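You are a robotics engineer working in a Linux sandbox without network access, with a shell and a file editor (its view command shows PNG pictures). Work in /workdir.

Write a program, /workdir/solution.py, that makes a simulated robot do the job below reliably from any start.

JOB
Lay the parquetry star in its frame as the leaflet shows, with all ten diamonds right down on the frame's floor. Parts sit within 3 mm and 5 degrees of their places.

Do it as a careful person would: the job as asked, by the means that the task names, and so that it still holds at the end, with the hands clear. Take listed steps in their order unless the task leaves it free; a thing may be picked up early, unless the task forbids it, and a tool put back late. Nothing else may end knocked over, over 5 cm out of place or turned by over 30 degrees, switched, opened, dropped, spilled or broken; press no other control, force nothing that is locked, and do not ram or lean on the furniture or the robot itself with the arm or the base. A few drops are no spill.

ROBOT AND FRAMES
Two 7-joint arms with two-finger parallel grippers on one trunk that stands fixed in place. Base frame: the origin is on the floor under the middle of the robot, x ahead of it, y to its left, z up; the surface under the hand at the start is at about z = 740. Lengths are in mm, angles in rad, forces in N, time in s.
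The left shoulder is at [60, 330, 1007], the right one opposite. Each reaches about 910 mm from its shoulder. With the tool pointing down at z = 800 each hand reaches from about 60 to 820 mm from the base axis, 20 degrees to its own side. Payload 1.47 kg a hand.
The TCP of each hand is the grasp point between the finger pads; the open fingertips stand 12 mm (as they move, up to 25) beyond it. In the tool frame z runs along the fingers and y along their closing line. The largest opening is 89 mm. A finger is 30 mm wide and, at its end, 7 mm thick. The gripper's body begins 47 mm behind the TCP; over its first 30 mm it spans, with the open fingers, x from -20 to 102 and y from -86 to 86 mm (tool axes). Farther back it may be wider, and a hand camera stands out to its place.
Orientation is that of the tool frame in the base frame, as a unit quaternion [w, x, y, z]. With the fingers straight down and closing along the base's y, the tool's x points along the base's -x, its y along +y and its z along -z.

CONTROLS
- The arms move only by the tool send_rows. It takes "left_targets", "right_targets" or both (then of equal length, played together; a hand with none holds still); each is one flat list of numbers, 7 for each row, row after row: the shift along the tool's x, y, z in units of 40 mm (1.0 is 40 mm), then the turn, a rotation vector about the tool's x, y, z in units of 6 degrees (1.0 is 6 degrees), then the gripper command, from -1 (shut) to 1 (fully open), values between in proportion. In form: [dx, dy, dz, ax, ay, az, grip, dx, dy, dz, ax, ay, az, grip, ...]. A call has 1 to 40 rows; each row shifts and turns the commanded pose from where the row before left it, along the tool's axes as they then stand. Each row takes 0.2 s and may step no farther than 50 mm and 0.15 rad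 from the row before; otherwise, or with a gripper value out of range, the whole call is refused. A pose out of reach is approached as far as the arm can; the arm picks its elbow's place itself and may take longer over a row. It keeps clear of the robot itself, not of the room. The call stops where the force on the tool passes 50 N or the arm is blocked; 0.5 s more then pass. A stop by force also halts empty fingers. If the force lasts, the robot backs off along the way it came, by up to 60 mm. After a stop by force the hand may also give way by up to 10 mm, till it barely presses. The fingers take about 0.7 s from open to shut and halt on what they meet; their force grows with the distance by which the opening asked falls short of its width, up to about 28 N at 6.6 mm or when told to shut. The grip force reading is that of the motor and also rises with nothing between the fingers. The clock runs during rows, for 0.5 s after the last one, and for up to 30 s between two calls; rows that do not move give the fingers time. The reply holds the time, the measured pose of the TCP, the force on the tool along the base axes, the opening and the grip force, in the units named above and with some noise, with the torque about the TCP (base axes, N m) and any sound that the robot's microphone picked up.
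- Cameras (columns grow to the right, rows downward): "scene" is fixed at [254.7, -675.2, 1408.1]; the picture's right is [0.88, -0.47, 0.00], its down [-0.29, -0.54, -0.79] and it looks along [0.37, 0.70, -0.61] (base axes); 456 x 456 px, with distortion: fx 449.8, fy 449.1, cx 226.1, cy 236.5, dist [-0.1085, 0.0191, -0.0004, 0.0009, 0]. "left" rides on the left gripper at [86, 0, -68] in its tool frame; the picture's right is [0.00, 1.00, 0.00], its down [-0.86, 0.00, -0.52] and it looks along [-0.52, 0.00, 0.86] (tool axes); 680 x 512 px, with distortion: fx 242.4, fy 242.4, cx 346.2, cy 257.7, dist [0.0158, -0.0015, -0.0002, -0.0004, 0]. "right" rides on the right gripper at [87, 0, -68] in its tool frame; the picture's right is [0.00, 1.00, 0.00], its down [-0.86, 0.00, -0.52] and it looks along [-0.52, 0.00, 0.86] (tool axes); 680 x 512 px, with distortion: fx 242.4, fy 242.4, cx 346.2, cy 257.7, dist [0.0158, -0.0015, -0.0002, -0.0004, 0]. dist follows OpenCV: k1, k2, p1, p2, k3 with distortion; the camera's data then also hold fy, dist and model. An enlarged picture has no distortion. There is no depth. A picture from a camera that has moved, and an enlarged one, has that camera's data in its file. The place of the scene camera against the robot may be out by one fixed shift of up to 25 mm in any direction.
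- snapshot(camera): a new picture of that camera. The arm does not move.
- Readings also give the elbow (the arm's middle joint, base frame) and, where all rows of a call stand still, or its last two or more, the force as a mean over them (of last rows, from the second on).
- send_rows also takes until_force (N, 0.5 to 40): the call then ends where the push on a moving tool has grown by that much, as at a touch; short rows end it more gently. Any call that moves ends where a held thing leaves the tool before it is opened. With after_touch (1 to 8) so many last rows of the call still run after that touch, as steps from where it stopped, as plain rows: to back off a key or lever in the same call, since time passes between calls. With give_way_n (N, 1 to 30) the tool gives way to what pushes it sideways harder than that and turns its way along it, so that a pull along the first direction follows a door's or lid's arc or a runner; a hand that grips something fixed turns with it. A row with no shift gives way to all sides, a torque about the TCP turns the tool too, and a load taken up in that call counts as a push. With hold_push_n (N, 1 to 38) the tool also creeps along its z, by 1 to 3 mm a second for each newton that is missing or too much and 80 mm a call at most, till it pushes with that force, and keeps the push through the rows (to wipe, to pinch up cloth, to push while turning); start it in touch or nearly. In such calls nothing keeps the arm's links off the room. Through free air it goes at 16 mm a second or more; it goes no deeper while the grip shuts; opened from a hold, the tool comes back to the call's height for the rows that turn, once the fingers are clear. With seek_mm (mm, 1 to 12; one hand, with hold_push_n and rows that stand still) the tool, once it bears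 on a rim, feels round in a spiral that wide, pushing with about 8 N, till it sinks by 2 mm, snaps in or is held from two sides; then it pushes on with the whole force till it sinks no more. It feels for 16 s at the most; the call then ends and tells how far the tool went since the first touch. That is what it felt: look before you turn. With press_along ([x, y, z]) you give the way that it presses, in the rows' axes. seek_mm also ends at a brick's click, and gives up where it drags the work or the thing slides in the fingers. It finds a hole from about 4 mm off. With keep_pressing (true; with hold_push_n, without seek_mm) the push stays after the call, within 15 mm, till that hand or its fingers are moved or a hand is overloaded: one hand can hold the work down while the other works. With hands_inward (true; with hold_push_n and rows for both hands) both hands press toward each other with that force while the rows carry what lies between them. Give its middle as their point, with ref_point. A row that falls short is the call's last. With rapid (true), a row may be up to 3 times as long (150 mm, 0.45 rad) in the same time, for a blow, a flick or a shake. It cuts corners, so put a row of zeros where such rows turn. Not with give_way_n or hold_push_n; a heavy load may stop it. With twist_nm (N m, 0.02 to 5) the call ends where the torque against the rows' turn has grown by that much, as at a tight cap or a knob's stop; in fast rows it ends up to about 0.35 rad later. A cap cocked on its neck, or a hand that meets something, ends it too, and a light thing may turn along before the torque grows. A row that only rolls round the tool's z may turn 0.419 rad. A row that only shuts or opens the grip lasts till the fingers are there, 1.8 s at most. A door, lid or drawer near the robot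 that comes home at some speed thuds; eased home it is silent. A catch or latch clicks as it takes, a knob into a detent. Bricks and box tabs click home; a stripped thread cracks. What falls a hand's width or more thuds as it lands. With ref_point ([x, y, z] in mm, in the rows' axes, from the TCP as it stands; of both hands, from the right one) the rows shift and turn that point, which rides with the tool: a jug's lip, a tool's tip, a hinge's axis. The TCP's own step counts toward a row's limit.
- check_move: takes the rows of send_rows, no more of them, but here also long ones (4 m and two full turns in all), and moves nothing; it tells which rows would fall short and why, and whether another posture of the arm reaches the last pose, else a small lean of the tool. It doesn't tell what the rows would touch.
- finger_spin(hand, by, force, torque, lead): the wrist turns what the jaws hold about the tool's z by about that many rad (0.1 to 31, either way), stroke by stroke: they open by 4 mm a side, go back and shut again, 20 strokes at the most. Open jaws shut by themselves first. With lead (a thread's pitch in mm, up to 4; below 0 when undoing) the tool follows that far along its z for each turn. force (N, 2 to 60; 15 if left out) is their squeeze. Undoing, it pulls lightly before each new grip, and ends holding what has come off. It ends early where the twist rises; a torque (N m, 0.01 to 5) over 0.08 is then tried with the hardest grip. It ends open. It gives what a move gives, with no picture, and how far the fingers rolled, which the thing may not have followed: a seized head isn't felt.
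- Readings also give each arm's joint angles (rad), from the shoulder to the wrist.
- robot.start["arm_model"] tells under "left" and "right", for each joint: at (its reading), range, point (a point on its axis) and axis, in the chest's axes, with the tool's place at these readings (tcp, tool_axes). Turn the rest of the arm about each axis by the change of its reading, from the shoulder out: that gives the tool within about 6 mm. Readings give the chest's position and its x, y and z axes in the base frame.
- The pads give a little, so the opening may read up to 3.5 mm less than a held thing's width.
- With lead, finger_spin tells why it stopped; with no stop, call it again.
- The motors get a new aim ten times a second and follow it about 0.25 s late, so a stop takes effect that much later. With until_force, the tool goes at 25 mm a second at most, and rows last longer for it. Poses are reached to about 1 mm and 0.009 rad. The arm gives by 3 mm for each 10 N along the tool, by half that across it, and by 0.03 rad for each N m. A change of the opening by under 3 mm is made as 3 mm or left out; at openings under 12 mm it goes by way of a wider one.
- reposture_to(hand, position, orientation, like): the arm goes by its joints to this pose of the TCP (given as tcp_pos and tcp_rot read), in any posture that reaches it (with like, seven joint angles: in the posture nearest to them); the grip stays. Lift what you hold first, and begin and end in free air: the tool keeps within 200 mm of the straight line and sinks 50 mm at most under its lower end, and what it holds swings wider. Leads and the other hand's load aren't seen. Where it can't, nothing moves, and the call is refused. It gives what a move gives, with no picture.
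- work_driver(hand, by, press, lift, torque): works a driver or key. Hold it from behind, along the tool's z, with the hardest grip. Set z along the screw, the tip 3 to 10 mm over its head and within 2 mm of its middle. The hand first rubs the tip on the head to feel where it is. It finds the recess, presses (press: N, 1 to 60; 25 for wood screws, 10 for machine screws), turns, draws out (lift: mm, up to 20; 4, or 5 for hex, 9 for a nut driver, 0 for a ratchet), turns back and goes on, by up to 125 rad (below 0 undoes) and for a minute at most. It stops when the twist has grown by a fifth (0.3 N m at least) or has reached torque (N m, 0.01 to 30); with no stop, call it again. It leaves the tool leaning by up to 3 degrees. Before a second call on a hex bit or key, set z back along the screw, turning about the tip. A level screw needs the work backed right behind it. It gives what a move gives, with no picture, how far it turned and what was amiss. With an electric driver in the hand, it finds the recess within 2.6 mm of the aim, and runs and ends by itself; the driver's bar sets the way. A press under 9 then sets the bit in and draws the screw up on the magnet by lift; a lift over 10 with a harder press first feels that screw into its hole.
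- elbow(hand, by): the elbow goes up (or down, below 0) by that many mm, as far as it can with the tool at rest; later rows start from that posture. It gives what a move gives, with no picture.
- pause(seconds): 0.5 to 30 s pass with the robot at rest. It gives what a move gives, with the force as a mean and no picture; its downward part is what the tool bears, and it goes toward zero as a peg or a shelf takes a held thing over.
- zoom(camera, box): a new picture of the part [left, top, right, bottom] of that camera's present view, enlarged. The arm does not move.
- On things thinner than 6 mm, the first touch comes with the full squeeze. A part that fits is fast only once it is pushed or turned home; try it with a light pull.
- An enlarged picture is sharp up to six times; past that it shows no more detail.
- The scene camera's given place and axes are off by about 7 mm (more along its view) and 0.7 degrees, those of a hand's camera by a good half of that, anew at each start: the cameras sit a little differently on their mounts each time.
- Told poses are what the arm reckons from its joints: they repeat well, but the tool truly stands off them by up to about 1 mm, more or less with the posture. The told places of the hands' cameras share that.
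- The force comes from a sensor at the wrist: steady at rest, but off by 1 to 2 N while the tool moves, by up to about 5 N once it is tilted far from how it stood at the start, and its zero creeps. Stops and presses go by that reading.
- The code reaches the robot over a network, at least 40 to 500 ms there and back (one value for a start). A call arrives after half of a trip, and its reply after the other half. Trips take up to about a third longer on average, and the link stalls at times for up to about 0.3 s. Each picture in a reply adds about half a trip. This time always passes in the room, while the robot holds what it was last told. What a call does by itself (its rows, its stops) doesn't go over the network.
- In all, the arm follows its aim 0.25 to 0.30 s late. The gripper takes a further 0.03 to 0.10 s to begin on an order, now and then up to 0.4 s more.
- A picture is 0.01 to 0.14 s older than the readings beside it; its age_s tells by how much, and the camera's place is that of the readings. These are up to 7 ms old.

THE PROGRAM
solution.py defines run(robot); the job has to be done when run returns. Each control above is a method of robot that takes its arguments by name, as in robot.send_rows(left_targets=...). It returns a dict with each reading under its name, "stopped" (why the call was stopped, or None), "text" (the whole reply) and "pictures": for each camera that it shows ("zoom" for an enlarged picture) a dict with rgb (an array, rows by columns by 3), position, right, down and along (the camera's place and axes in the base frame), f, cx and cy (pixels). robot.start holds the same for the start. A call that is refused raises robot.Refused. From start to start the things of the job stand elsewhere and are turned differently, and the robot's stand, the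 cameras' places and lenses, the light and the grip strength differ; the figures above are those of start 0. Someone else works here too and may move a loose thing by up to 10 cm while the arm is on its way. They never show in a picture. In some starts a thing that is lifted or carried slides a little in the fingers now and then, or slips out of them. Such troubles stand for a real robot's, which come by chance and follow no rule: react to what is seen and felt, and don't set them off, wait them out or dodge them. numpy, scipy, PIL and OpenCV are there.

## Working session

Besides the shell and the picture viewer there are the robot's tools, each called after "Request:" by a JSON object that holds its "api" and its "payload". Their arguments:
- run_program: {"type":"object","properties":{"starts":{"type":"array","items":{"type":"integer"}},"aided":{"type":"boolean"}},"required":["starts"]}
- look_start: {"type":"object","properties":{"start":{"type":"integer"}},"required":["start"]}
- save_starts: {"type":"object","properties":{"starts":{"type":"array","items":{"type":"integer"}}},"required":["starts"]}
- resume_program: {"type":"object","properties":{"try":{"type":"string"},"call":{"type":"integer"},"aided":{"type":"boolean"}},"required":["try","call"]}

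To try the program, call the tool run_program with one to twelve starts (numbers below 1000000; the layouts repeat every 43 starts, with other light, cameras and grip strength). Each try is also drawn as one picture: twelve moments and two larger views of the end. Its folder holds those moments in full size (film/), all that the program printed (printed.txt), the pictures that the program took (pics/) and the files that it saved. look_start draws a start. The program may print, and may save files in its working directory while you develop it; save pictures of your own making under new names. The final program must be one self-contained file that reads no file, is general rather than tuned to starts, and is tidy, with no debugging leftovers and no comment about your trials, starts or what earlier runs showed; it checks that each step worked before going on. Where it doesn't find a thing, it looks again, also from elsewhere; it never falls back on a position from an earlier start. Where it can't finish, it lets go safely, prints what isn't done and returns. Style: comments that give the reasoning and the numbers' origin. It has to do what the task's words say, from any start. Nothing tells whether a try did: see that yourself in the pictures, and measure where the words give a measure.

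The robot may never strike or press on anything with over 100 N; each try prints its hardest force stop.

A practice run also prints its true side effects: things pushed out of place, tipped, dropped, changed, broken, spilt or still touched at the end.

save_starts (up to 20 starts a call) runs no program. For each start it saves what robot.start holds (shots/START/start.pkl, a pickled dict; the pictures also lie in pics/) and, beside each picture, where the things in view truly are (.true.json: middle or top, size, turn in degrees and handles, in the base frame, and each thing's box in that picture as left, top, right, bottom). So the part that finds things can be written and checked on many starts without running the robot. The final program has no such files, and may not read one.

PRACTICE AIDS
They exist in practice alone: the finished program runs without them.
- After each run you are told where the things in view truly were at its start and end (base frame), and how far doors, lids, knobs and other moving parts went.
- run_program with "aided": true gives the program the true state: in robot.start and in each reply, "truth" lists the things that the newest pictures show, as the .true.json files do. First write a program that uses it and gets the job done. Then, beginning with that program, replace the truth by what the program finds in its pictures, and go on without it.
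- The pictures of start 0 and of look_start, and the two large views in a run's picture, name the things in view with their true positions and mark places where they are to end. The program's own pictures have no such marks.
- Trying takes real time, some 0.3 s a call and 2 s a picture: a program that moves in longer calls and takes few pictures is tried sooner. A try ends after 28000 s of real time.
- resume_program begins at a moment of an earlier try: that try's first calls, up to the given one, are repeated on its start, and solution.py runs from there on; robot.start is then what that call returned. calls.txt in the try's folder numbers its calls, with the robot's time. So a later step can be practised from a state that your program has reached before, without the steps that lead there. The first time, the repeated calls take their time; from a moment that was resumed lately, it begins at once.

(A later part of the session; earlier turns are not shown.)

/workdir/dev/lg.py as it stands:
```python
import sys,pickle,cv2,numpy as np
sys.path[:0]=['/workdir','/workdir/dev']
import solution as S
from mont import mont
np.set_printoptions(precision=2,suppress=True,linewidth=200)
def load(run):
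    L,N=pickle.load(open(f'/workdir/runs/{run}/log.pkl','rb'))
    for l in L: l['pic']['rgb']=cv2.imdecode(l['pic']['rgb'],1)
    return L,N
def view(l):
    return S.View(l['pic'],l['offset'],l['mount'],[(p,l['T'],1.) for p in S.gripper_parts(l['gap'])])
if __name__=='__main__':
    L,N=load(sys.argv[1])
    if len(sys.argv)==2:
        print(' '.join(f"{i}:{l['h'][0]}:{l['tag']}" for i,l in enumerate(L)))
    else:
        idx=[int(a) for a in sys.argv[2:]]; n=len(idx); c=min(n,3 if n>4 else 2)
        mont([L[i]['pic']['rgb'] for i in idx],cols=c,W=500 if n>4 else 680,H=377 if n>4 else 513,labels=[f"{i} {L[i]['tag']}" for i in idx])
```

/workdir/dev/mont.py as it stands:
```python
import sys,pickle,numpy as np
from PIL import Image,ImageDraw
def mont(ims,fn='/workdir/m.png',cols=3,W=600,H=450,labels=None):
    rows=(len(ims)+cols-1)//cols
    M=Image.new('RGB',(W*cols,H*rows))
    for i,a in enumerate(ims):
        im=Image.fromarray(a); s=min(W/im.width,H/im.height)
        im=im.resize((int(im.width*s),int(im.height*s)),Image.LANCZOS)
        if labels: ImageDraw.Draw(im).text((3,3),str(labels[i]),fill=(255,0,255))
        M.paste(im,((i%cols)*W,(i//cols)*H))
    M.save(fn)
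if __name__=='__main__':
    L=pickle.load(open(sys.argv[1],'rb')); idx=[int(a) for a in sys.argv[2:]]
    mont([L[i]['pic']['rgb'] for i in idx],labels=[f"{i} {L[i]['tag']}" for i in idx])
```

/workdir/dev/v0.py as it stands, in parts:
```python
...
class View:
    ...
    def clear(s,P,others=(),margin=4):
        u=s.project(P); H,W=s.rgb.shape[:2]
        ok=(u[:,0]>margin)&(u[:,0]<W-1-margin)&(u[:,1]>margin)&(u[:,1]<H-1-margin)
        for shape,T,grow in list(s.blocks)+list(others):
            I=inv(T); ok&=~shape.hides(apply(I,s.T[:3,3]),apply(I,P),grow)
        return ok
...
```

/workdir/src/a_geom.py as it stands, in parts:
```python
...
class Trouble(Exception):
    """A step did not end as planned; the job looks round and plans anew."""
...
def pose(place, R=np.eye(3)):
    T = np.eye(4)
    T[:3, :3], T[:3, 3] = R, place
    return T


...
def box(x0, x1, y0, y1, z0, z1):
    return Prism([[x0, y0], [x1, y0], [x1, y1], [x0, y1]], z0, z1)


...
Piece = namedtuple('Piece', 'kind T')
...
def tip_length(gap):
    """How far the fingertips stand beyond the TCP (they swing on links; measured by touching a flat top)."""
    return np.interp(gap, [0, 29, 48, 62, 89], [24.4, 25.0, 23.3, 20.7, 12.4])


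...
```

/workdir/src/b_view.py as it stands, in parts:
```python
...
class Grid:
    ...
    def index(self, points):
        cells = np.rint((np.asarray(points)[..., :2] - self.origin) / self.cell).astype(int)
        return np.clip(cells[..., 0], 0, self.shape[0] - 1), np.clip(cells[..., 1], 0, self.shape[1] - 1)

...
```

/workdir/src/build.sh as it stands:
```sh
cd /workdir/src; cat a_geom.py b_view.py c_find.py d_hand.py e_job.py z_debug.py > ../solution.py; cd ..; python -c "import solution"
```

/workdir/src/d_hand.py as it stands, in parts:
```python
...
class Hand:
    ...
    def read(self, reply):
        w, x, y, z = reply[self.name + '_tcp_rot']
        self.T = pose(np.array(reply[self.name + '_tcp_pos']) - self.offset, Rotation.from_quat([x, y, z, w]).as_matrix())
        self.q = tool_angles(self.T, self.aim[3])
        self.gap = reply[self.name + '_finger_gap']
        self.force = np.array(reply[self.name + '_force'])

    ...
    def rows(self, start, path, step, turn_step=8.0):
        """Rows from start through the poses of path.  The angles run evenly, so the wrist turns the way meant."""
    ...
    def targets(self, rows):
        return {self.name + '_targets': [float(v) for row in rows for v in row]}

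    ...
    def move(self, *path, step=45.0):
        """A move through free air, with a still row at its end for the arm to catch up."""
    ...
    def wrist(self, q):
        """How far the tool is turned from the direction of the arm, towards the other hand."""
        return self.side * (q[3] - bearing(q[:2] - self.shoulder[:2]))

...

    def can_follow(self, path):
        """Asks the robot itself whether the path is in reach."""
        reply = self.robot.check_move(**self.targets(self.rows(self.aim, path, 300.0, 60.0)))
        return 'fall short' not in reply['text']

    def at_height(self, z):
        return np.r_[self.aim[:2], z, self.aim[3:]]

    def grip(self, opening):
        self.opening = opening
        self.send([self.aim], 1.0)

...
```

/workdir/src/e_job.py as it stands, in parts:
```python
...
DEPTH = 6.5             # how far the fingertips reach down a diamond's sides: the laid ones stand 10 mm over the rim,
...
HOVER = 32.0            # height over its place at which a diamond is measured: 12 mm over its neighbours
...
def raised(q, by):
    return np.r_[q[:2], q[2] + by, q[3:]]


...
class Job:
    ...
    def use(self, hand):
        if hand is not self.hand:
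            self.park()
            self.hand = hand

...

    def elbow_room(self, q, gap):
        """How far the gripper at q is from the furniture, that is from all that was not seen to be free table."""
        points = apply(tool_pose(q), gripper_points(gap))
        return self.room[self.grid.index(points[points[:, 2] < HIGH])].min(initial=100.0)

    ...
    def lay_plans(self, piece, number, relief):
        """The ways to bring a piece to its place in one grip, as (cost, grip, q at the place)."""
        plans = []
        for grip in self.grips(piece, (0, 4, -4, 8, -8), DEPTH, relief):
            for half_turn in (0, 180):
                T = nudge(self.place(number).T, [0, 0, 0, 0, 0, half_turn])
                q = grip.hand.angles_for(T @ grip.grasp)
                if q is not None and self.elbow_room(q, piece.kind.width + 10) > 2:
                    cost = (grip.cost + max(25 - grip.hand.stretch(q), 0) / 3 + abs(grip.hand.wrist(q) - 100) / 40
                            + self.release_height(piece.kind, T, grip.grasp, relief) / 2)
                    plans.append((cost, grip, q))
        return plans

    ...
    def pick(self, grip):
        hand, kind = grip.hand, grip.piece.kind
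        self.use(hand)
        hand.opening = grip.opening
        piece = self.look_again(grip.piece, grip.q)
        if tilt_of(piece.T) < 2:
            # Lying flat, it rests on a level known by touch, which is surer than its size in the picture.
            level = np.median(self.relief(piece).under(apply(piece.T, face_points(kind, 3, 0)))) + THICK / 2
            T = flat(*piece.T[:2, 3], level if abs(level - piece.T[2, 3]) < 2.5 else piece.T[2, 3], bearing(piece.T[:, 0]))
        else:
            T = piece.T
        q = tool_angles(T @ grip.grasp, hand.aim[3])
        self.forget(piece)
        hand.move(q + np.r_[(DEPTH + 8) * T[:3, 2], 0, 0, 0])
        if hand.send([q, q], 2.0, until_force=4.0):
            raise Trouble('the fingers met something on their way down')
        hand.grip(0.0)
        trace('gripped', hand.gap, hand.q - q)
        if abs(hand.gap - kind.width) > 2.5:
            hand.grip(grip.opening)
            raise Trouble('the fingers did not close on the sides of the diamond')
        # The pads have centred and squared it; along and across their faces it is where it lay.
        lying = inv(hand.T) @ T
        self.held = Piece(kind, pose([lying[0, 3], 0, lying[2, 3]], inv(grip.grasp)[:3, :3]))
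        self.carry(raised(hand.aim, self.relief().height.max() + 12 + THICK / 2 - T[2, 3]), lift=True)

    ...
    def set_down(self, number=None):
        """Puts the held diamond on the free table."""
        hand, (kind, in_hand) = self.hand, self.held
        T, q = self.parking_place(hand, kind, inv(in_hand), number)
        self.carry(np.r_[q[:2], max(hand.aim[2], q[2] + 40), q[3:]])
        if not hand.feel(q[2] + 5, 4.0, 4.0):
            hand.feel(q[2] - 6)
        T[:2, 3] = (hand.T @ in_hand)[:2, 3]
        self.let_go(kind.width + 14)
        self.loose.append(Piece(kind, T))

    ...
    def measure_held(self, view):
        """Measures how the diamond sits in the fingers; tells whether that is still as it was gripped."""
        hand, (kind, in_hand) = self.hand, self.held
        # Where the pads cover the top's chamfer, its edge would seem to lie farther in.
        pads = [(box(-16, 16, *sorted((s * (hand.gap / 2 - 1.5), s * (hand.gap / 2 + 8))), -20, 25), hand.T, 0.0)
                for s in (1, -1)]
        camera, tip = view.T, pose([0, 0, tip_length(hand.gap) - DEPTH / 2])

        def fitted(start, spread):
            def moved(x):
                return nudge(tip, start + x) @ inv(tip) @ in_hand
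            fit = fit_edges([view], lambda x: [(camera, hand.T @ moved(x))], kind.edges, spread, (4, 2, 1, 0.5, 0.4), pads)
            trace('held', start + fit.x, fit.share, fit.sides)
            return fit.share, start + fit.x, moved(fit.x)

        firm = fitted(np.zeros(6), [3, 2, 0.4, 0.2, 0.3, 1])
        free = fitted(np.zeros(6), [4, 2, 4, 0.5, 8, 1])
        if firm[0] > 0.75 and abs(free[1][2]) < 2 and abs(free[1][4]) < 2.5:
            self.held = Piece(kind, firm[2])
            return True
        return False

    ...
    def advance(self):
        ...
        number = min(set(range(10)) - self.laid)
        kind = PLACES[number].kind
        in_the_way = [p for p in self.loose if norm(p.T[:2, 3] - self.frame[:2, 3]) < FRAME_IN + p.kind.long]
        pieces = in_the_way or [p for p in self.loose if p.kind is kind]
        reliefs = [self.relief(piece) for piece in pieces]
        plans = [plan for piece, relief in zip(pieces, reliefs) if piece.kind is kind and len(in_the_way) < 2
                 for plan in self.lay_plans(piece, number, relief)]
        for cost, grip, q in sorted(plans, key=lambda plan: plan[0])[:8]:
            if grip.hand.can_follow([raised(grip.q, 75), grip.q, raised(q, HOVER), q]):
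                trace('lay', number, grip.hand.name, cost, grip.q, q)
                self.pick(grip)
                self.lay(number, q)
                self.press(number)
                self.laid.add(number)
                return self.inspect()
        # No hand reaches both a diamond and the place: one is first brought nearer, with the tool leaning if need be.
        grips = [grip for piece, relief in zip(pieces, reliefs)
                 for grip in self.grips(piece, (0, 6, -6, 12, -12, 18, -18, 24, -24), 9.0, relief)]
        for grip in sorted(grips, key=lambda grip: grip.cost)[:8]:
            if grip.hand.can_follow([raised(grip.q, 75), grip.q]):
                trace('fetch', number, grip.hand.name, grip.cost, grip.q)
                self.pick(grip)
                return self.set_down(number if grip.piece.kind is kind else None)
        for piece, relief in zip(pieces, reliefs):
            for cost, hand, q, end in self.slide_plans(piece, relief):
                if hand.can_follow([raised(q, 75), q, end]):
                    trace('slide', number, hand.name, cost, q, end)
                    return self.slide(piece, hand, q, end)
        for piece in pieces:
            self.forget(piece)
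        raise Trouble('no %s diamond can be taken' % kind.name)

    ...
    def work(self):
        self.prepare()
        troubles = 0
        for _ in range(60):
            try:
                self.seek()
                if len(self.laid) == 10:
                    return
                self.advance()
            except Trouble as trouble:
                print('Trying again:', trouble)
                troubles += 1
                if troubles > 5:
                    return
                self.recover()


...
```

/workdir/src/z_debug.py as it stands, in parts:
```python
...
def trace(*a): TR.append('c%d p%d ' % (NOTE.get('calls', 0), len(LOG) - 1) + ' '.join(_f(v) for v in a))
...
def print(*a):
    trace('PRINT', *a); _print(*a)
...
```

View /workdir/m.png

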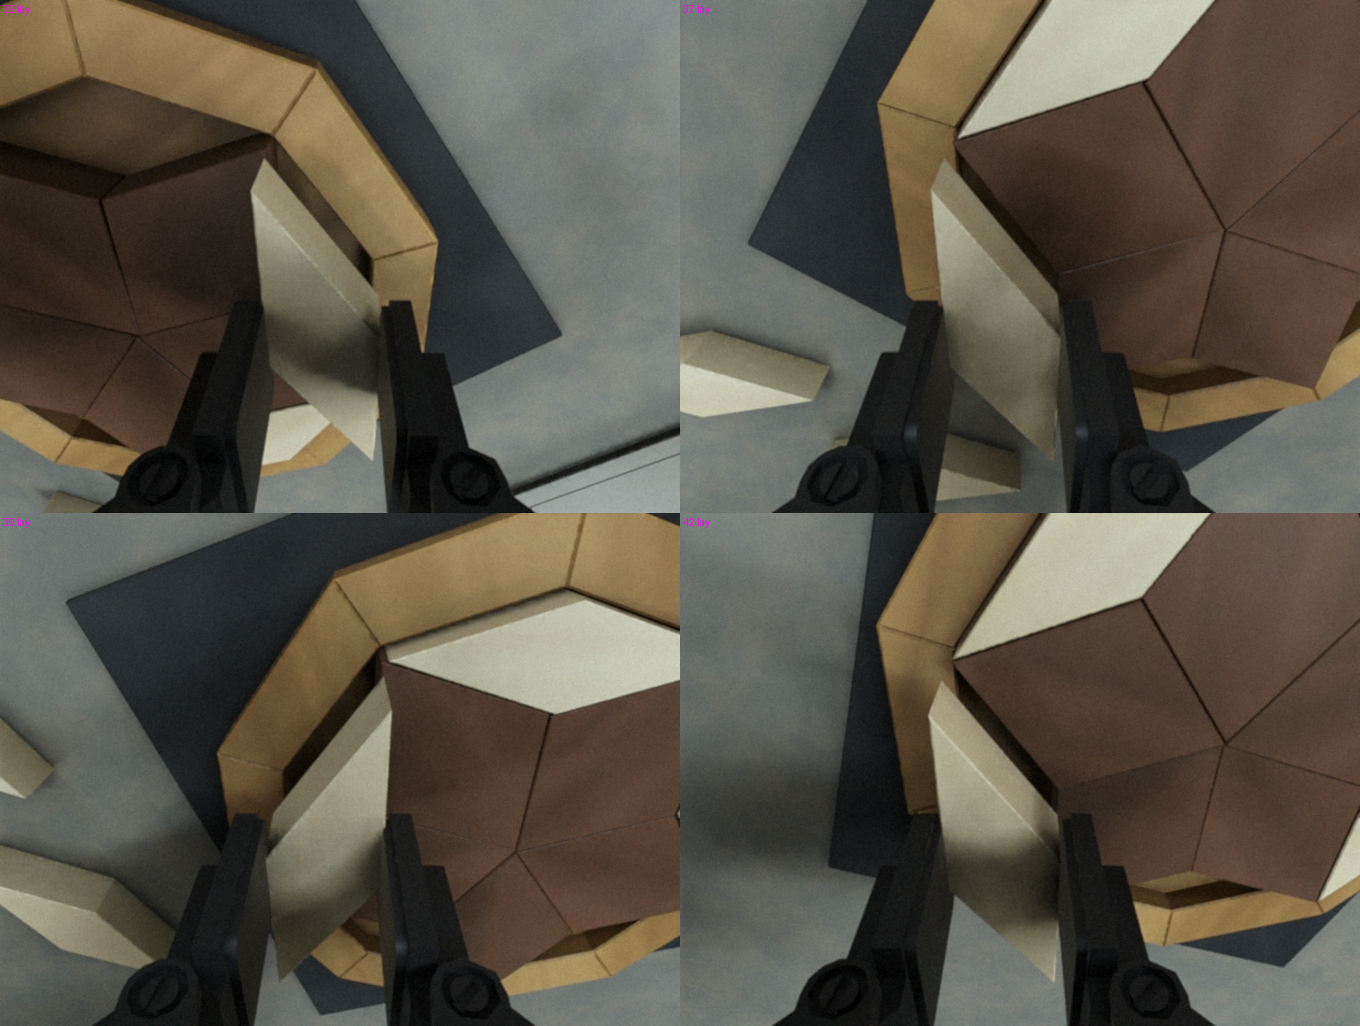

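```bash
cd /workdir/src
python - <<'EOF'
s=open('e_job.py').read()
s=s.replace('''        pads = [(box(-16, 16, *sorted((s * (hand.gap / 2 - 1.5), s * (hand.gap / 2 + 8))), -20, 25), hand.T, 0.0)
                for s in (1, -1)]
        camera, tip = view.T, pose([0, 0, tip_length(hand.gap) - DEPTH / 2])
''','''        end = tip_length(hand.gap)
        pads = [(box(-16, 16, *sorted((s * (hand.gap / 2 - 3), s * (hand.gap / 2 + 3))), end - DEPTH - 3, end), hand.T, 0.0)
                for s in (1, -1)]
        camera, tip = view.T, pose([0, 0, end - DEPTH / 2])
''')
s=s.replace("abs(free[1][2]) < 2 and abs(free[1][4]) < 2.5","abs(free[1][2]) < 3 and abs(free[1][4]) < 3")
s=s.replace('''            if grip.hand.can_follow([raised(grip.q, 75), grip.q, raised(q, HOVER), q]):''','''            if self.can_follow(grip.hand, raised(grip.q, 75), grip.q, raised(q, HOVER), q):''')
s=s.replace('''grip.hand.can_follow([raised(grip.q, 75), grip.q])''','''self.can_follow(grip.hand, raised(grip.q, 75), grip.q)''')
s=s.replace('''hand.can_follow([raised(q, 75), q, end])''','''self.can_follow(hand, raised(q, 75), q, end)''')
s=s.replace('''    def elbow_room(self, q, gap):''','''    def can_follow(self, hand, *path):
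        """Asks the robot itself whether the path is in reach, with the other arm out of the way."""
        self.use(hand)
        reply = hand.robot.check_move(**hand.targets(hand.rows(hand.aim, path, 300.0, 60.0)))
        return 'fall short' not in reply['text']

    def elbow_room(self, q, gap):''')
s=s.replace('''+ abs(grip.hand.wrist(q) - 100) / 40
''','''+ abs(grip.hand.wrist(q) - 100) / 60
                            + abs(q[3] - grip.q[3]) / 60
''')
s=s.replace('''            raise Trouble('the fingers met something on their way down')
''','''            raise Trouble('the fingers met something on their way down')
        if abs(hand.q[2] - q[2]) > 0.6:
            hand.move(raised(q, q[2] - hand.q[2]))
''')
s=s.replace('''        T[:2, 3] = (hand.T @ in_hand)[:2, 3]
''','''        trace('set_down', hand.q - q)
        T[:2, 3] = (hand.T @ in_hand)[:2, 3]
''')
s=s.replace("troubles > 5","troubles > 8")
open('e_job.py','w').write(s)
s=open('d_hand.py').read()
a=s.index('    def can_follow'); b=s.index('    def at_height')
open('d_hand.py','w').write(s[:a]+s[b:])
EOF
sh build.sh; cd ../dev; cat > th.py <<'EOF'
from lg import *
L,N=load(sys.argv[1])
K={'broad':S.BROAD,'slim':S.SLIM}
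class H: pass
for i,l in enumerate(L):
    if l['tag']=='lay':
        j=S.Job.__new__(S.Job); j.hand=H(); j.hand.T=l['T']; j.hand.gap=l['gap']; j.held=S.Piece(K[l['held'][0]],l['held'][1])
        S.TR.clear(); r=j.measure_held(view(l)); print(i,l['held'][0],r,' | '.join(t[12:] for t in S.TR))
EOF
python th.py 012_start5
cat > sm.py <<'EOF'
# summary of runs: truth is not in folder, so use trace
import sys,glob,re
for d in sorted(glob.glob(f'/workdir/runs/{sys.argv[1]}_start*')):
    try: T=open(d+'/trace.txt').read().splitlines()
    except Exception: print(d,'no trace'); continue
    print('==',d.split('/')[-1],len(T))
    for t in T:
        w=t.split()
        if len(w)<3 or not re.match(r'c\d+',w[0]): print('   ',t[:150]); continue
        if w[2] in ('PRINT','STOPPED','SHORT','caught','fetch','slide','set_down','tilted','edge') or (w[2]=='press' and abs(float(w[-1]))>1): print('  ',t[:170])
EOF
```

```text
10 broad True [-0.2 -0.2 0.3 -0.0 0.1 -0.7] 1.00 4 | [-0.4 -0.4 0.3 -0.3 0.9 -0.4] 1.00 4
16 broad True [-0.5 -0.9 0.3 -0.0 0.1 0.6] 1.00 3 | [-0.0 -1.1 -0.8 0.3 2.0 0.3] 1.00 3
19 broad True [1.3 -1.0 0.3 -0.0 0.1 0.7] 1.00 3 | [1.8 -1.2 -0.6 0.1 1.6 0.5] 1.00 3
22 broad True [-0.7 0.3 0.5 -0.0 0.2 0.6] 1.00 3 | [-0.0 0.1 -0.7 0.0 1.8 0.2] 1.00 3
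25 broad True [-0.0 -1.1 0.4 0.0 0.2 0.8] 1.00 3 | [0.4 -1.2 -0.6 0.3 1.8 0.1] 1.00 3
28 slim True [-2.3 -2.4 0.2 0.0 -0.0 0.0] 1.00 4 | [-2.5 -2.4 0.6 0.2 -0.9 -0.1] 1.00 4
32 slim True [0.8 1.0 0.1 0.0 -0.0 -0.5] 0.85 4 | [-0.1 0.1 2.5 0.0 -0.6 0.1] 1.00 4
34 slim True [0.7 0.1 0.2 0.0 -0.0 -0.5] 1.00 4 | [0.6 0.0 0.5 0.1 -0.6 -0.5] 1.00 4
37 slim False [1.1 0.1 0.1 0.0 -0.0 -0.6] 0.88 4 | [-0.1 -0.9 3.1 0.1 -1.5 -0.0] 1.00 4
39 slim True [-0.1 -1.0 -0.2 0.0 -0.1 -0.3] 1.00 4 | [-0.1 -1.1 -0.1 -0.0 -1.0 -0.1] 1.00 4
42 slim True [-0.2 -0.2 0.2 0.0 -0.0 -0.4] 0.98 4 | [-0.2 -0.3 0.6 0.4 -0.8 -0.4] 0.98 4
45 slim True [-0.6 0.5 0.2 0.0 -0.0 -0.2] 1.00 4 | [-0.8 0.5 0.6 0.2 -0.8 -0.2] 1.00 4
```

Request:
{"api": "run_program", "payload": {"starts": [0,8,33,22]}}

```text
start 0: the program ran to its end; ended at 376 s after 204 calls; force stops 0; side effects: none; picture: runs/013_start0/film.png
truly, at the start (base frame, mm): broad diamond middle [572.0, 134.0, 750.0], turned -81.0 degrees; broad diamond middle [592.0, 276.0, 750.0], turned -98.0 degrees; broad diamond middle [674.0, 171.0, 750.0], turned -87.0 degrees; broad diamond middle [770.0, 130.0, 750.0], turned -99.0 degrees; broad diamond middle [732.0, 287.0, 750.0], turned -86.0 degrees; slim diamond middle [489.0, -195.0, 750.0], turned -101.0 degrees; slim diamond middle [549.0, -254.0, 750.0], turned -88.0 degrees; slim diamond middle [602.0, -327.0, 750.0], turned -67.0 degrees; slim diamond middle [707.0, -243.0, 750.0], turned -83.0 degrees; slim diamond middle [750.0, -364.0, 750.0], turned -75.0 degrees; brass finial middle [538.0, 490.0, 895.0], turned -180.0 degrees; ten-sided frame middle [635.0, -50.0, 752.0], turned -90.0 degrees; spindle middle [584.0, 490.0, 816.0], turned -180.0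 degrees; top rail middle [650.0, 490.0, 868.0], turned 180.0 degrees; drawer front middle [585.0, -465.0, 808.0], turned 0.0 degrees; spindle middle [628.0, 490.0, 816.0], turned 180.0 degrees
truly, at the end (base frame, mm): broad diamond middle [668.0, -75.0, 761.0], turned -125.0 degrees; broad diamond middle [594.0, -48.0, 761.0], turned -89.0 degrees; broad diamond middle [624.0, -11.0, 761.0], turned -161.0 degrees; broad diamond middle [622.0, -90.0, 766.0], turned -18.0 degrees; broad diamond middle [668.0, -28.0, 761.0], turned -53.0 degrees; slim diamond middle [489.0, -195.0, 750.0], turned -101.0 degrees; slim diamond middle [549.0, -254.0, 750.0], turned -88.0 degrees; slim diamond middle [602.0, -327.0, 750.0], turned -67.0 degrees; slim diamond middle [707.0, -243.0, 750.0], turned -83.0 degrees; slim diamond middle [750.0, -364.0, 750.0], turned -75.0 degrees; brass finial middle [538.0, 490.0, 895.0], turned -180.0 degrees; spindle middle [584.0, 490.0, 816.0], turned -180.0 degrees; drawer front middle [585.0, -465.0, 808.0], turned 0.0 degrees; top rail middle [650.0, 490.0, 868.0], turned 180.0 degrees; spindle middle [628.0, 490.0, 816.0], turned 180.0 degrees; divider middle [645.0, -465.0, 800.0], turned 0.0 degrees
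Trying again: the diamond has slid in the fingers
Trying again: the left arm did not get where it was sent (stopped in row 5 (left hand): the held thing left the tool; the commanded pose is now the measured one)
Trying again: the left arm did not get where it was sent (None)
Trying again: the diamond slipped out of the fingers
Trying again: no broad diamond can be taken
Trying again: no broad diamond can be taken
Trying again: no broad diamond can be taken
Trying again: no broad diamond can be taken
Trying again: no broad diamond can be taken
laid [0, 1, 2, 3]

start 8: the program ran to its end; ended at 593 s after 313 calls; force stops 0; side effects: none; picture: runs/013_start8/film.png
truly, at the start (base frame, mm): broad diamond middle [491.0, 132.0, 750.0], turned -82.0 degrees; broad diamond middle [461.0, 226.0, 750.0], turned -71.0 degrees; broad diamond middle [617.0, 161.0, 750.0], turned -85.0 degrees; broad diamond middle [718.0, 140.0, 750.0], turned -96.0 degrees; broad diamond middle [642.0, 286.0, 750.0], turned -99.0 degrees; slim diamond middle [511.0, -240.0, 750.0], turned -87.0 degrees; slim diamond middle [452.0, -340.0, 750.0], turned -108.0 degrees; slim diamond middle [625.0, -278.0, 750.0], turned -86.0 degrees; slim diamond middle [679.0, -220.0, 750.0], turned -99.0 degrees; slim diamond middle [682.0, -384.0, 750.0], turned -85.0 degrees; brass finial middle [488.0, 490.0, 895.0], turned -180.0 degrees; ten-sided frame middle [585.0, -50.0, 752.0], turned -90.0 degrees; top rail middle [600.0, 490.0, 868.0], turned 180.0 degrees; spindle middle [534.0, 490.0, 816.0], turned -180.0 degrees; spindle middle [578.0, 490.0, 816.0], turned 180.0 degrees
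truly, at the end (base frame, mm): broad diamond middle [618.0, -73.0, 761.0], turned -126.0 degrees; broad diamond middle [618.0, -26.0, 761.0], turned -54.0 degrees; broad diamond middle [545.0, -49.0, 761.0], turned -90.0 degrees; broad diamond middle [572.0, -87.0, 761.0], turned -18.0 degrees; broad diamond middle [573.0, -11.0, 761.0], turned -162.0 degrees; slim diamond middle [532.0, -11.0, 761.0], turned -36.0 degrees; slim diamond middle [606.0, 12.0, 761.0], turned -108.0 degrees; slim diamond middle [650.0, -50.0, 761.0], turned 0.0 degrees; slim diamond middle [532.0, -87.0, 761.0], turned -144.0 degrees; slim diamond middle [605.0, -112.0, 761.0], turned -72.0 degrees; brass finial middle [488.0, 490.0, 895.0], turned -180.0 degrees; spindle middle [534.0, 490.0, 816.0], turned -180.0 degrees; drawer front middle [535.0, -465.0, 808.0], turned 0.0 degrees; top rail middle [600.0, 490.0, 868.0], turned 180.0 degrees; spindle middle [578.0, 490.0, 816.0], turned 180.0 degrees; divider middle [595.0, -465.0, 800.0], turned 0.0 degrees
Trying again: the left arm did not get where it was sent (None)
Trying again: no slim diamond can be taken
laid [0, 1, 2, 3, 4, 5, 6, 7, 8, 9]

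start 33: the program ran to its end; ended at 580 s after 370 calls; force stops 0; side effects: none; picture: runs/013_start33/film.png
truly, at the start (base frame, mm): broad diamond middle [523.0, 90.0, 750.0], turned -91.0 degrees; broad diamond middle [600.0, 227.0, 750.0], turned -86.0 degrees; broad diamond middle [626.0, 140.0, 750.0], turned -91.0 degrees; broad diamond middle [728.0, 80.0, 750.0], turned -108.0 degrees; broad diamond middle [725.0, 168.0, 750.0], turned -90.0 degrees; slim diamond middle [397.0, -157.0, 750.0], turned -77.0 degrees; slim diamond middle [508.0, -405.0, 750.0], turned -122.0 degrees; slim diamond middle [600.0, -318.0, 750.0], turned -76.0 degrees; slim diamond middle [715.0, -272.0, 750.0], turned -103.0 degrees; slim diamond middle [705.0, -364.0, 750.0], turned 153.0 degrees; brass finial middle [488.0, 440.0, 895.0], turned -180.0 degrees; drawer front middle [535.0, -515.0, 808.0], turned 0.0 degrees; top rail middle [600.0, 440.0, 868.0], turned 180.0 degrees; spindle middle [534.0, 440.0, 816.0], turned -180.0 degrees; divider middle [595.0, -515.0, 800.0], turned 0.0 degrees; spindle middle [578.0, 440.0, 816.0], turned 180.0 degrees
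truly, at the end (base frame, mm): broad diamond middle [619.0, -123.0, 761.0], turned -126.0 degrees; broad diamond middle [618.0, -76.0, 761.0], turned -54.0 degrees; broad diamond middle [573.0, -61.0, 761.0], turned -162.0 degrees; broad diamond middle [545.0, -100.0, 761.0], turned -90.0 degrees; broad diamond middle [574.0, -137.0, 761.0], turned -18.0 degrees; slim diamond middle [532.0, -62.0, 761.0], turned -36.0 degrees; slim diamond middle [606.0, -38.0, 761.0], turned -108.0 degrees; slim diamond middle [651.0, -100.0, 761.0], turned 0.0 degrees; slim diamond middle [715.0, -272.0, 750.0], turned -103.0 degrees; slim diamond middle [534.0, -139.0, 761.0], turned -143.0 degrees; brass finial middle [488.0, 440.0, 895.0], turned -180.0 degrees; spindle middle [534.0, 440.0, 816.0], turned -180.0 degrees; top rail middle [600.0, 440.0, 868.0], turned 180.0 degrees; spindle middle [578.0, 440.0, 816.0], turned 180.0 degrees; drawer front middle [535.0, -515.0, 808.0], turned 0.0 degrees; spindle middle [622.0, 440.0, 816.0], turned 180.0 degrees
Trying again: the frame is not where it was
Trying again: the frame is not where it was
Trying again: the frame is not where it was
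Trying again: the frame is not where it was
Trying again: the frame is not where it was
Trying again: the frame is not where it was
Trying again: the frame is not where it was
Trying again: no slim diamond can be taken
Trying again: no slim diamond can be taken
laid [0, 1, 2, 3, 4, 5, 6, 7]

start 22: the program ran to its end; ended at 578 s after 320 calls; force stops 0; side effects: none; picture: runs/013_start22/film.png
truly, at the start (base frame, mm): broad diamond middle [469.0, 130.0, 750.0], turned -59.0 degrees; broad diamond middle [504.0, 276.0, 750.0], turned 153.0 degrees; broad diamond middle [610.0, 159.0, 750.0], turned -51.0 degrees; broad diamond middle [719.0, 142.0, 750.0], turned -97.0 degrees; broad diamond middle [633.0, 282.0, 750.0], turned -107.0 degrees; slim diamond middle [522.0, -231.0, 750.0], turned -96.0 degrees; slim diamond middle [564.0, -370.0, 750.0], turned -133.0 degrees; slim diamond middle [610.0, -280.0, 750.0], turned -92.0 degrees; slim diamond middle [702.0, -209.0, 750.0], turned -68.0 degrees; slim diamond middle [707.0, -351.0, 750.0], turned -81.0 degrees; drawer front middle [535.0, -465.0, 808.0], turned 0.0 degrees; divider middle [595.0, -465.0, 800.0], turned 0.0 degrees; divider middle [645.0, -465.0, 800.0], turned 0.0 degrees; drawer back middle [695.0, -465.0, 808.0], turned 0.0 degrees; slotted block middle [620.0, -465.0, 755.0], turned 0.0 degrees; ten-sided frame middle [585.0, -50.0, 752.0], turned -90.0 degrees
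truly, at the end (base frame, mm): broad diamond middle [618.0, -76.0, 761.0], turned -125.0 degrees; broad diamond middle [573.0, -13.0, 761.0], turned -162.0 degrees; broad diamond middle [618.0, -27.0, 761.0], turned -54.0 degrees; broad diamond middle [573.0, -89.0, 761.0], turned -18.0 degrees; broad diamond middle [545.0, -51.0, 761.0], turned -90.0 degrees; slim diamond middle [606.0, 12.0, 761.0], turned -108.0 degrees; slim diamond middle [533.0, -11.0, 761.0], turned 144.0 degrees; slim diamond middle [651.0, -50.0, 761.0], turned 0.0 degrees; slim diamond middle [702.0, -209.0, 750.0], turned -68.0 degrees; slim diamond middle [707.0, -351.0, 750.0], turned -81.0 degrees; brass finial middle [488.0, 490.0, 895.0], turned -180.0 degrees; spindle middle [534.0, 490.0, 816.0], turned -180.0 degrees; drawer front middle [535.0, -465.0, 808.0], turned 0.0 degrees; top rail middle [600.0, 490.0, 868.0], turned 180.0 degrees; spindle middle [578.0, 490.0, 816.0], turned 180.0 degrees; divider middle [595.0, -465.0, 800.0], turned 0.0 degrees
Trying again: a slim diamond is not where it was seen
Trying again: the fingers did not close on the sides of the diamond
Trying again: no slim diamond can be taken
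Trying again: the fingers did not close on the sides of the diamond
Trying again: no slim diamond can be taken
Trying again: no slim diamond can be taken
Trying again: no slim diamond can be taken
Trying again: no slim diamond can be taken
Trying again: no slim diamond can be taken
laid [0, 1, 2, 3, 4]
```

```bash
cd /workdir; python dev/sm.py 013
```

```text
== 013_start0 187
   c95 p16 PRINT Trying again: the diamond has slid in the fingers
   c99 p16 set_down [-0.8 1.6 4.0 -0.4 0.2 0.2]
   c134 p20 STOPPED stopped in row 5 (left hand): the held thing left the tool; the commanded pose is now the measured one
   c134 p20 PRINT Trying again: the left arm did not get where it was sent (stopped in row 5 (left hand): the held thing left the tool; the commanded pose is now the measure
   c160 p24 fetch 4 left 13.39 [765.2 127.9 775.7 26.4 -6.0 0.0]
   c162 p24 PRINT Trying again: the left arm did not get where it was sent (None)
   c164 p24 fetch 4 left 13.39 [765.2 127.9 775.7 26.4 -6.0 0.0]
   c173 p25 set_down [-0.2 -0.3 -0.1 0.0 0.2 -0.0]
   c186 p27 caught [-0.6 -2.5 24.1 0.1 -0.0 0.0]
   c187 p27 PRINT Trying again: the diamond slipped out of the fingers
   c191 p28 PRINT Trying again: no broad diamond can be taken
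   c194 p29 PRINT Trying again: no broad diamond can be taken
   c197 p30 PRINT Trying again: no broad diamond can be taken
   c200 p31 PRINT Trying again: no broad diamond can be taken
   c203 p32 PRINT Trying again: no broad diamond can be taken
   c204 p32 PRINT laid (0 1 2 3)
== 013_start22 354
   c215 p29 fetch 7 right 15.03 [562.1 -365.7 777.2 -59.6 -12.0 -0.0]
   c225 p30 set_down [0.2 0.0 -0.0 0.2 -0.2 -0.3]
   c259 p36 fetch 5 left 0.00 [529.7 -4.2 796.1 71.3 -0.0 -0.1]
   c262 p37 PRINT Trying again: a slim diamond is not where it was seen
   c267 p38 fetch 5 left 0.00 [598.9 19.0 796.4 178.3 -0.2 -0.0]
   c277 p39 PRINT Trying again: the fingers did not close on the sides of the diamond
   c282 p40 PRINT Trying again: no slim diamond can be taken
   c287 p41 fetch 5 left 0.00 [600.7 14.3 796.9 178.5 -0.0 -0.1]
   c297 p42 PRINT Trying again: the fingers did not close on the sides of the diamond
   c303 p43 PRINT Trying again: no slim diamond can be taken
   c307 p44 PRINT Trying again: no slim diamond can be taken
   c311 p45 PRINT Trying again: no slim diamond can be taken
   c315 p46 PRINT Trying again: no slim diamond can be taken
   c319 p47 PRINT Trying again: no slim diamond can be taken
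   c320 p47 PRINT laid (0 1 2 3 4)
== 013_start33 263
   c132 p20 fetch 4 left 12.09 [720.5 164.3 775.6 35.8 -6.0 0.0]
   c141 p21 set_down [-0.4 0.8 0.5 -0.1 -0.1 -0.2]
   c175 p26 PRINT Trying again: the frame is not where it was
   c179 p26 set_down [-1.8 -0.5 -0.3 0.6 0.0 -0.3]
   c190 p28 PRINT Trying again: the frame is not where it was
   c195 p28 set_down [-0.8 0.6 -0.1 -0.3 0.0 0.0]
   c251 p36 PRINT Trying again: the frame is not where it was
   c256 p36 set_down [0.1 0.5 -0.1 -0.1 -0.0 0.1]
   c267 p38 PRINT Trying again: the frame is not where it was
   c271 p38 set_down [-0.0 -0.3 -0.1 -0.3 -0.1 -0.4]
   c282 p40 PRINT Trying again: the frame is not where it was
   c286 p40 set_down [0.1 0.0 -0.4 0.3 0.1 0.0]
   c297 p42 PRINT Trying again: the frame is not where it was
   c301 p42 set_down [0.0 -0.5 -0.2 -0.2 -0.2 0.3]
   c312 p44 PRINT Trying again: the frame is not where it was
   c316 p44 set_down [0.1 1.1 -0.3 0.1 0.2 -0.1]
   c366 p50 PRINT Trying again: no slim diamond can be taken
   c369 p51 PRINT Trying again: no slim diamond can be taken
   c370 p51 PRINT laid (0 1 2 3 4 5 6 7)
== 013_start8 195
   c135 p20 PRINT Trying again: the left arm did not get where it was sent (None)
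   c261 p35 PRINT Trying again: no slim diamond can be taken
   c265 p36 slide 9 right 30.67 [682.8 -394.7 786.4 -90.0 -10.0 0.0] [660.3 -355.7 786.4 -90.0 -10.0 0.0]
   c313 p41 PRINT laid (0 1 2 3 4 5 6 7 8 9)
```

```bash
cd /workdir; grep -E " p(15|16|20|24|27|28) " runs/013_start0/trace.txt | grep -v inspect| cut -c1-170 | head -50; python dev/lg.py 013_start0 16 19 20 21 27 28
```

```text
c88 p15 confirm broad [591.5 276.6 750.2] 0.02 1.00 4 0.89 1.00
c92 p15 gripped 47.30 [0.3 0.5 0.4 -0.4 0.2 -0.2]
c95 p16 held [1.3 -0.9 0.1 -0.0 -0.1 0.3] 0.64 4
c95 p16 held [-0.4 -0.2 3.5 0.2 1.0 0.3] 1.00 3
c95 p16 PRINT Trying again: the diamond has slid in the fingers
c99 p16 set_down [-0.8 1.6 4.0 -0.4 0.2 0.2]
c102 p16 lay 2 left 2.49 [671.9 170.7 778.7 218.1 0.0 -0.0] [622.3 -11.4 787.9 143.5 0.0 0.0]
c129 p20 confirm broad [424.1 -48.1 750.3] 0.07 1.00 4 0.90 1.00
c133 p20 gripped 47.30 [-1.6 0.5 -0.1 0.0 -0.1 0.0]
c134 p20 STOPPED stopped in row 5 (left hand): the held thing left the tool; the commanded pose is now the measured one
c134 p20 PRINT Trying again: the left arm did not get where it was sent (stopped in row 5 (left hand): the held thing left the tool; the commanded pose is now the measure
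c159 p24 frame [-0.4 0.4 0.2] -0.48 1.00 20
c160 p24 fetch 4 left 13.39 [765.2 127.9 775.7 26.4 -6.0 0.0]
c162 p24 PRINT Trying again: the left arm did not get where it was sent (None)
c164 p24 fetch 4 left 13.39 [765.2 127.9 775.7 26.4 -6.0 0.0]
c184 p27 held [-1.5 0.2 0.2 0.0 0.1 1.3] 0.98 4
c184 p27 held [-1.6 0.4 -0.3 0.1 2.4 0.2] 0.92 4
c184 p27 frame [-0.3 1.0 -0.1] -0.44 0.92 17
c186 p27 caught [-0.6 -2.5 24.1 0.1 -0.0 0.0]
c187 p27 PRINT Trying again: the diamond slipped out of the fingers
c191 p28 confirm slim [598.8 -324.7 750.6] 0.12 1.00 4 0.94 1.00
c191 p28 confirm slim [705.1 -244.0 748.5] 0.17 1.00 4 0.93 1.00
c191 p28 confirm slim [487.6 -194.3 748.9] 0.26 1.00 4 0.93 1.00
c191 p28 confirm slim [547.2 -254.0 747.8] 0.13 1.00 4 0.92 1.00
c191 p28 confirm broad [590.9 -48.5 780.6] 0.02 0.76 4 0.74 1.00
c191 p28 confirm broad [588.6 -45.3 779.7] 0.05 0.74 4 0.66 1.00
c191 p28 confirm broad [623.2 -90.9 762.1] 0.05 0.84 4 0.70 1.00
c191 p28 confirm broad [616.4 -88.1 780.4] 0.05 0.67 4 0.60 1.00
c191 p28 confirm broad [613.5 -12.7 780.2] 0.04 0.76 4 0.64 1.00
c191 p28 confirm broad [615.8 -14.8 780.4] 0.03 0.61 4 0.57 1.00
c191 p28 confirm broad [615.0 -85.4 781.0] 0.03 0.63 4 0.57 1.00
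c191 p28 take_in ((slim [601.0 -328.0 750.0] 0) (slim [705.0 -243.0 750.0] 0) (slim [749.0 -364.0 750.0] 0) (slim [487.0 -198.0 751.0] 0) (slim [550.0 -255.0 749.0] 0) (b
c191 p28 PRINT Trying again: no broad diamond can be taken
```

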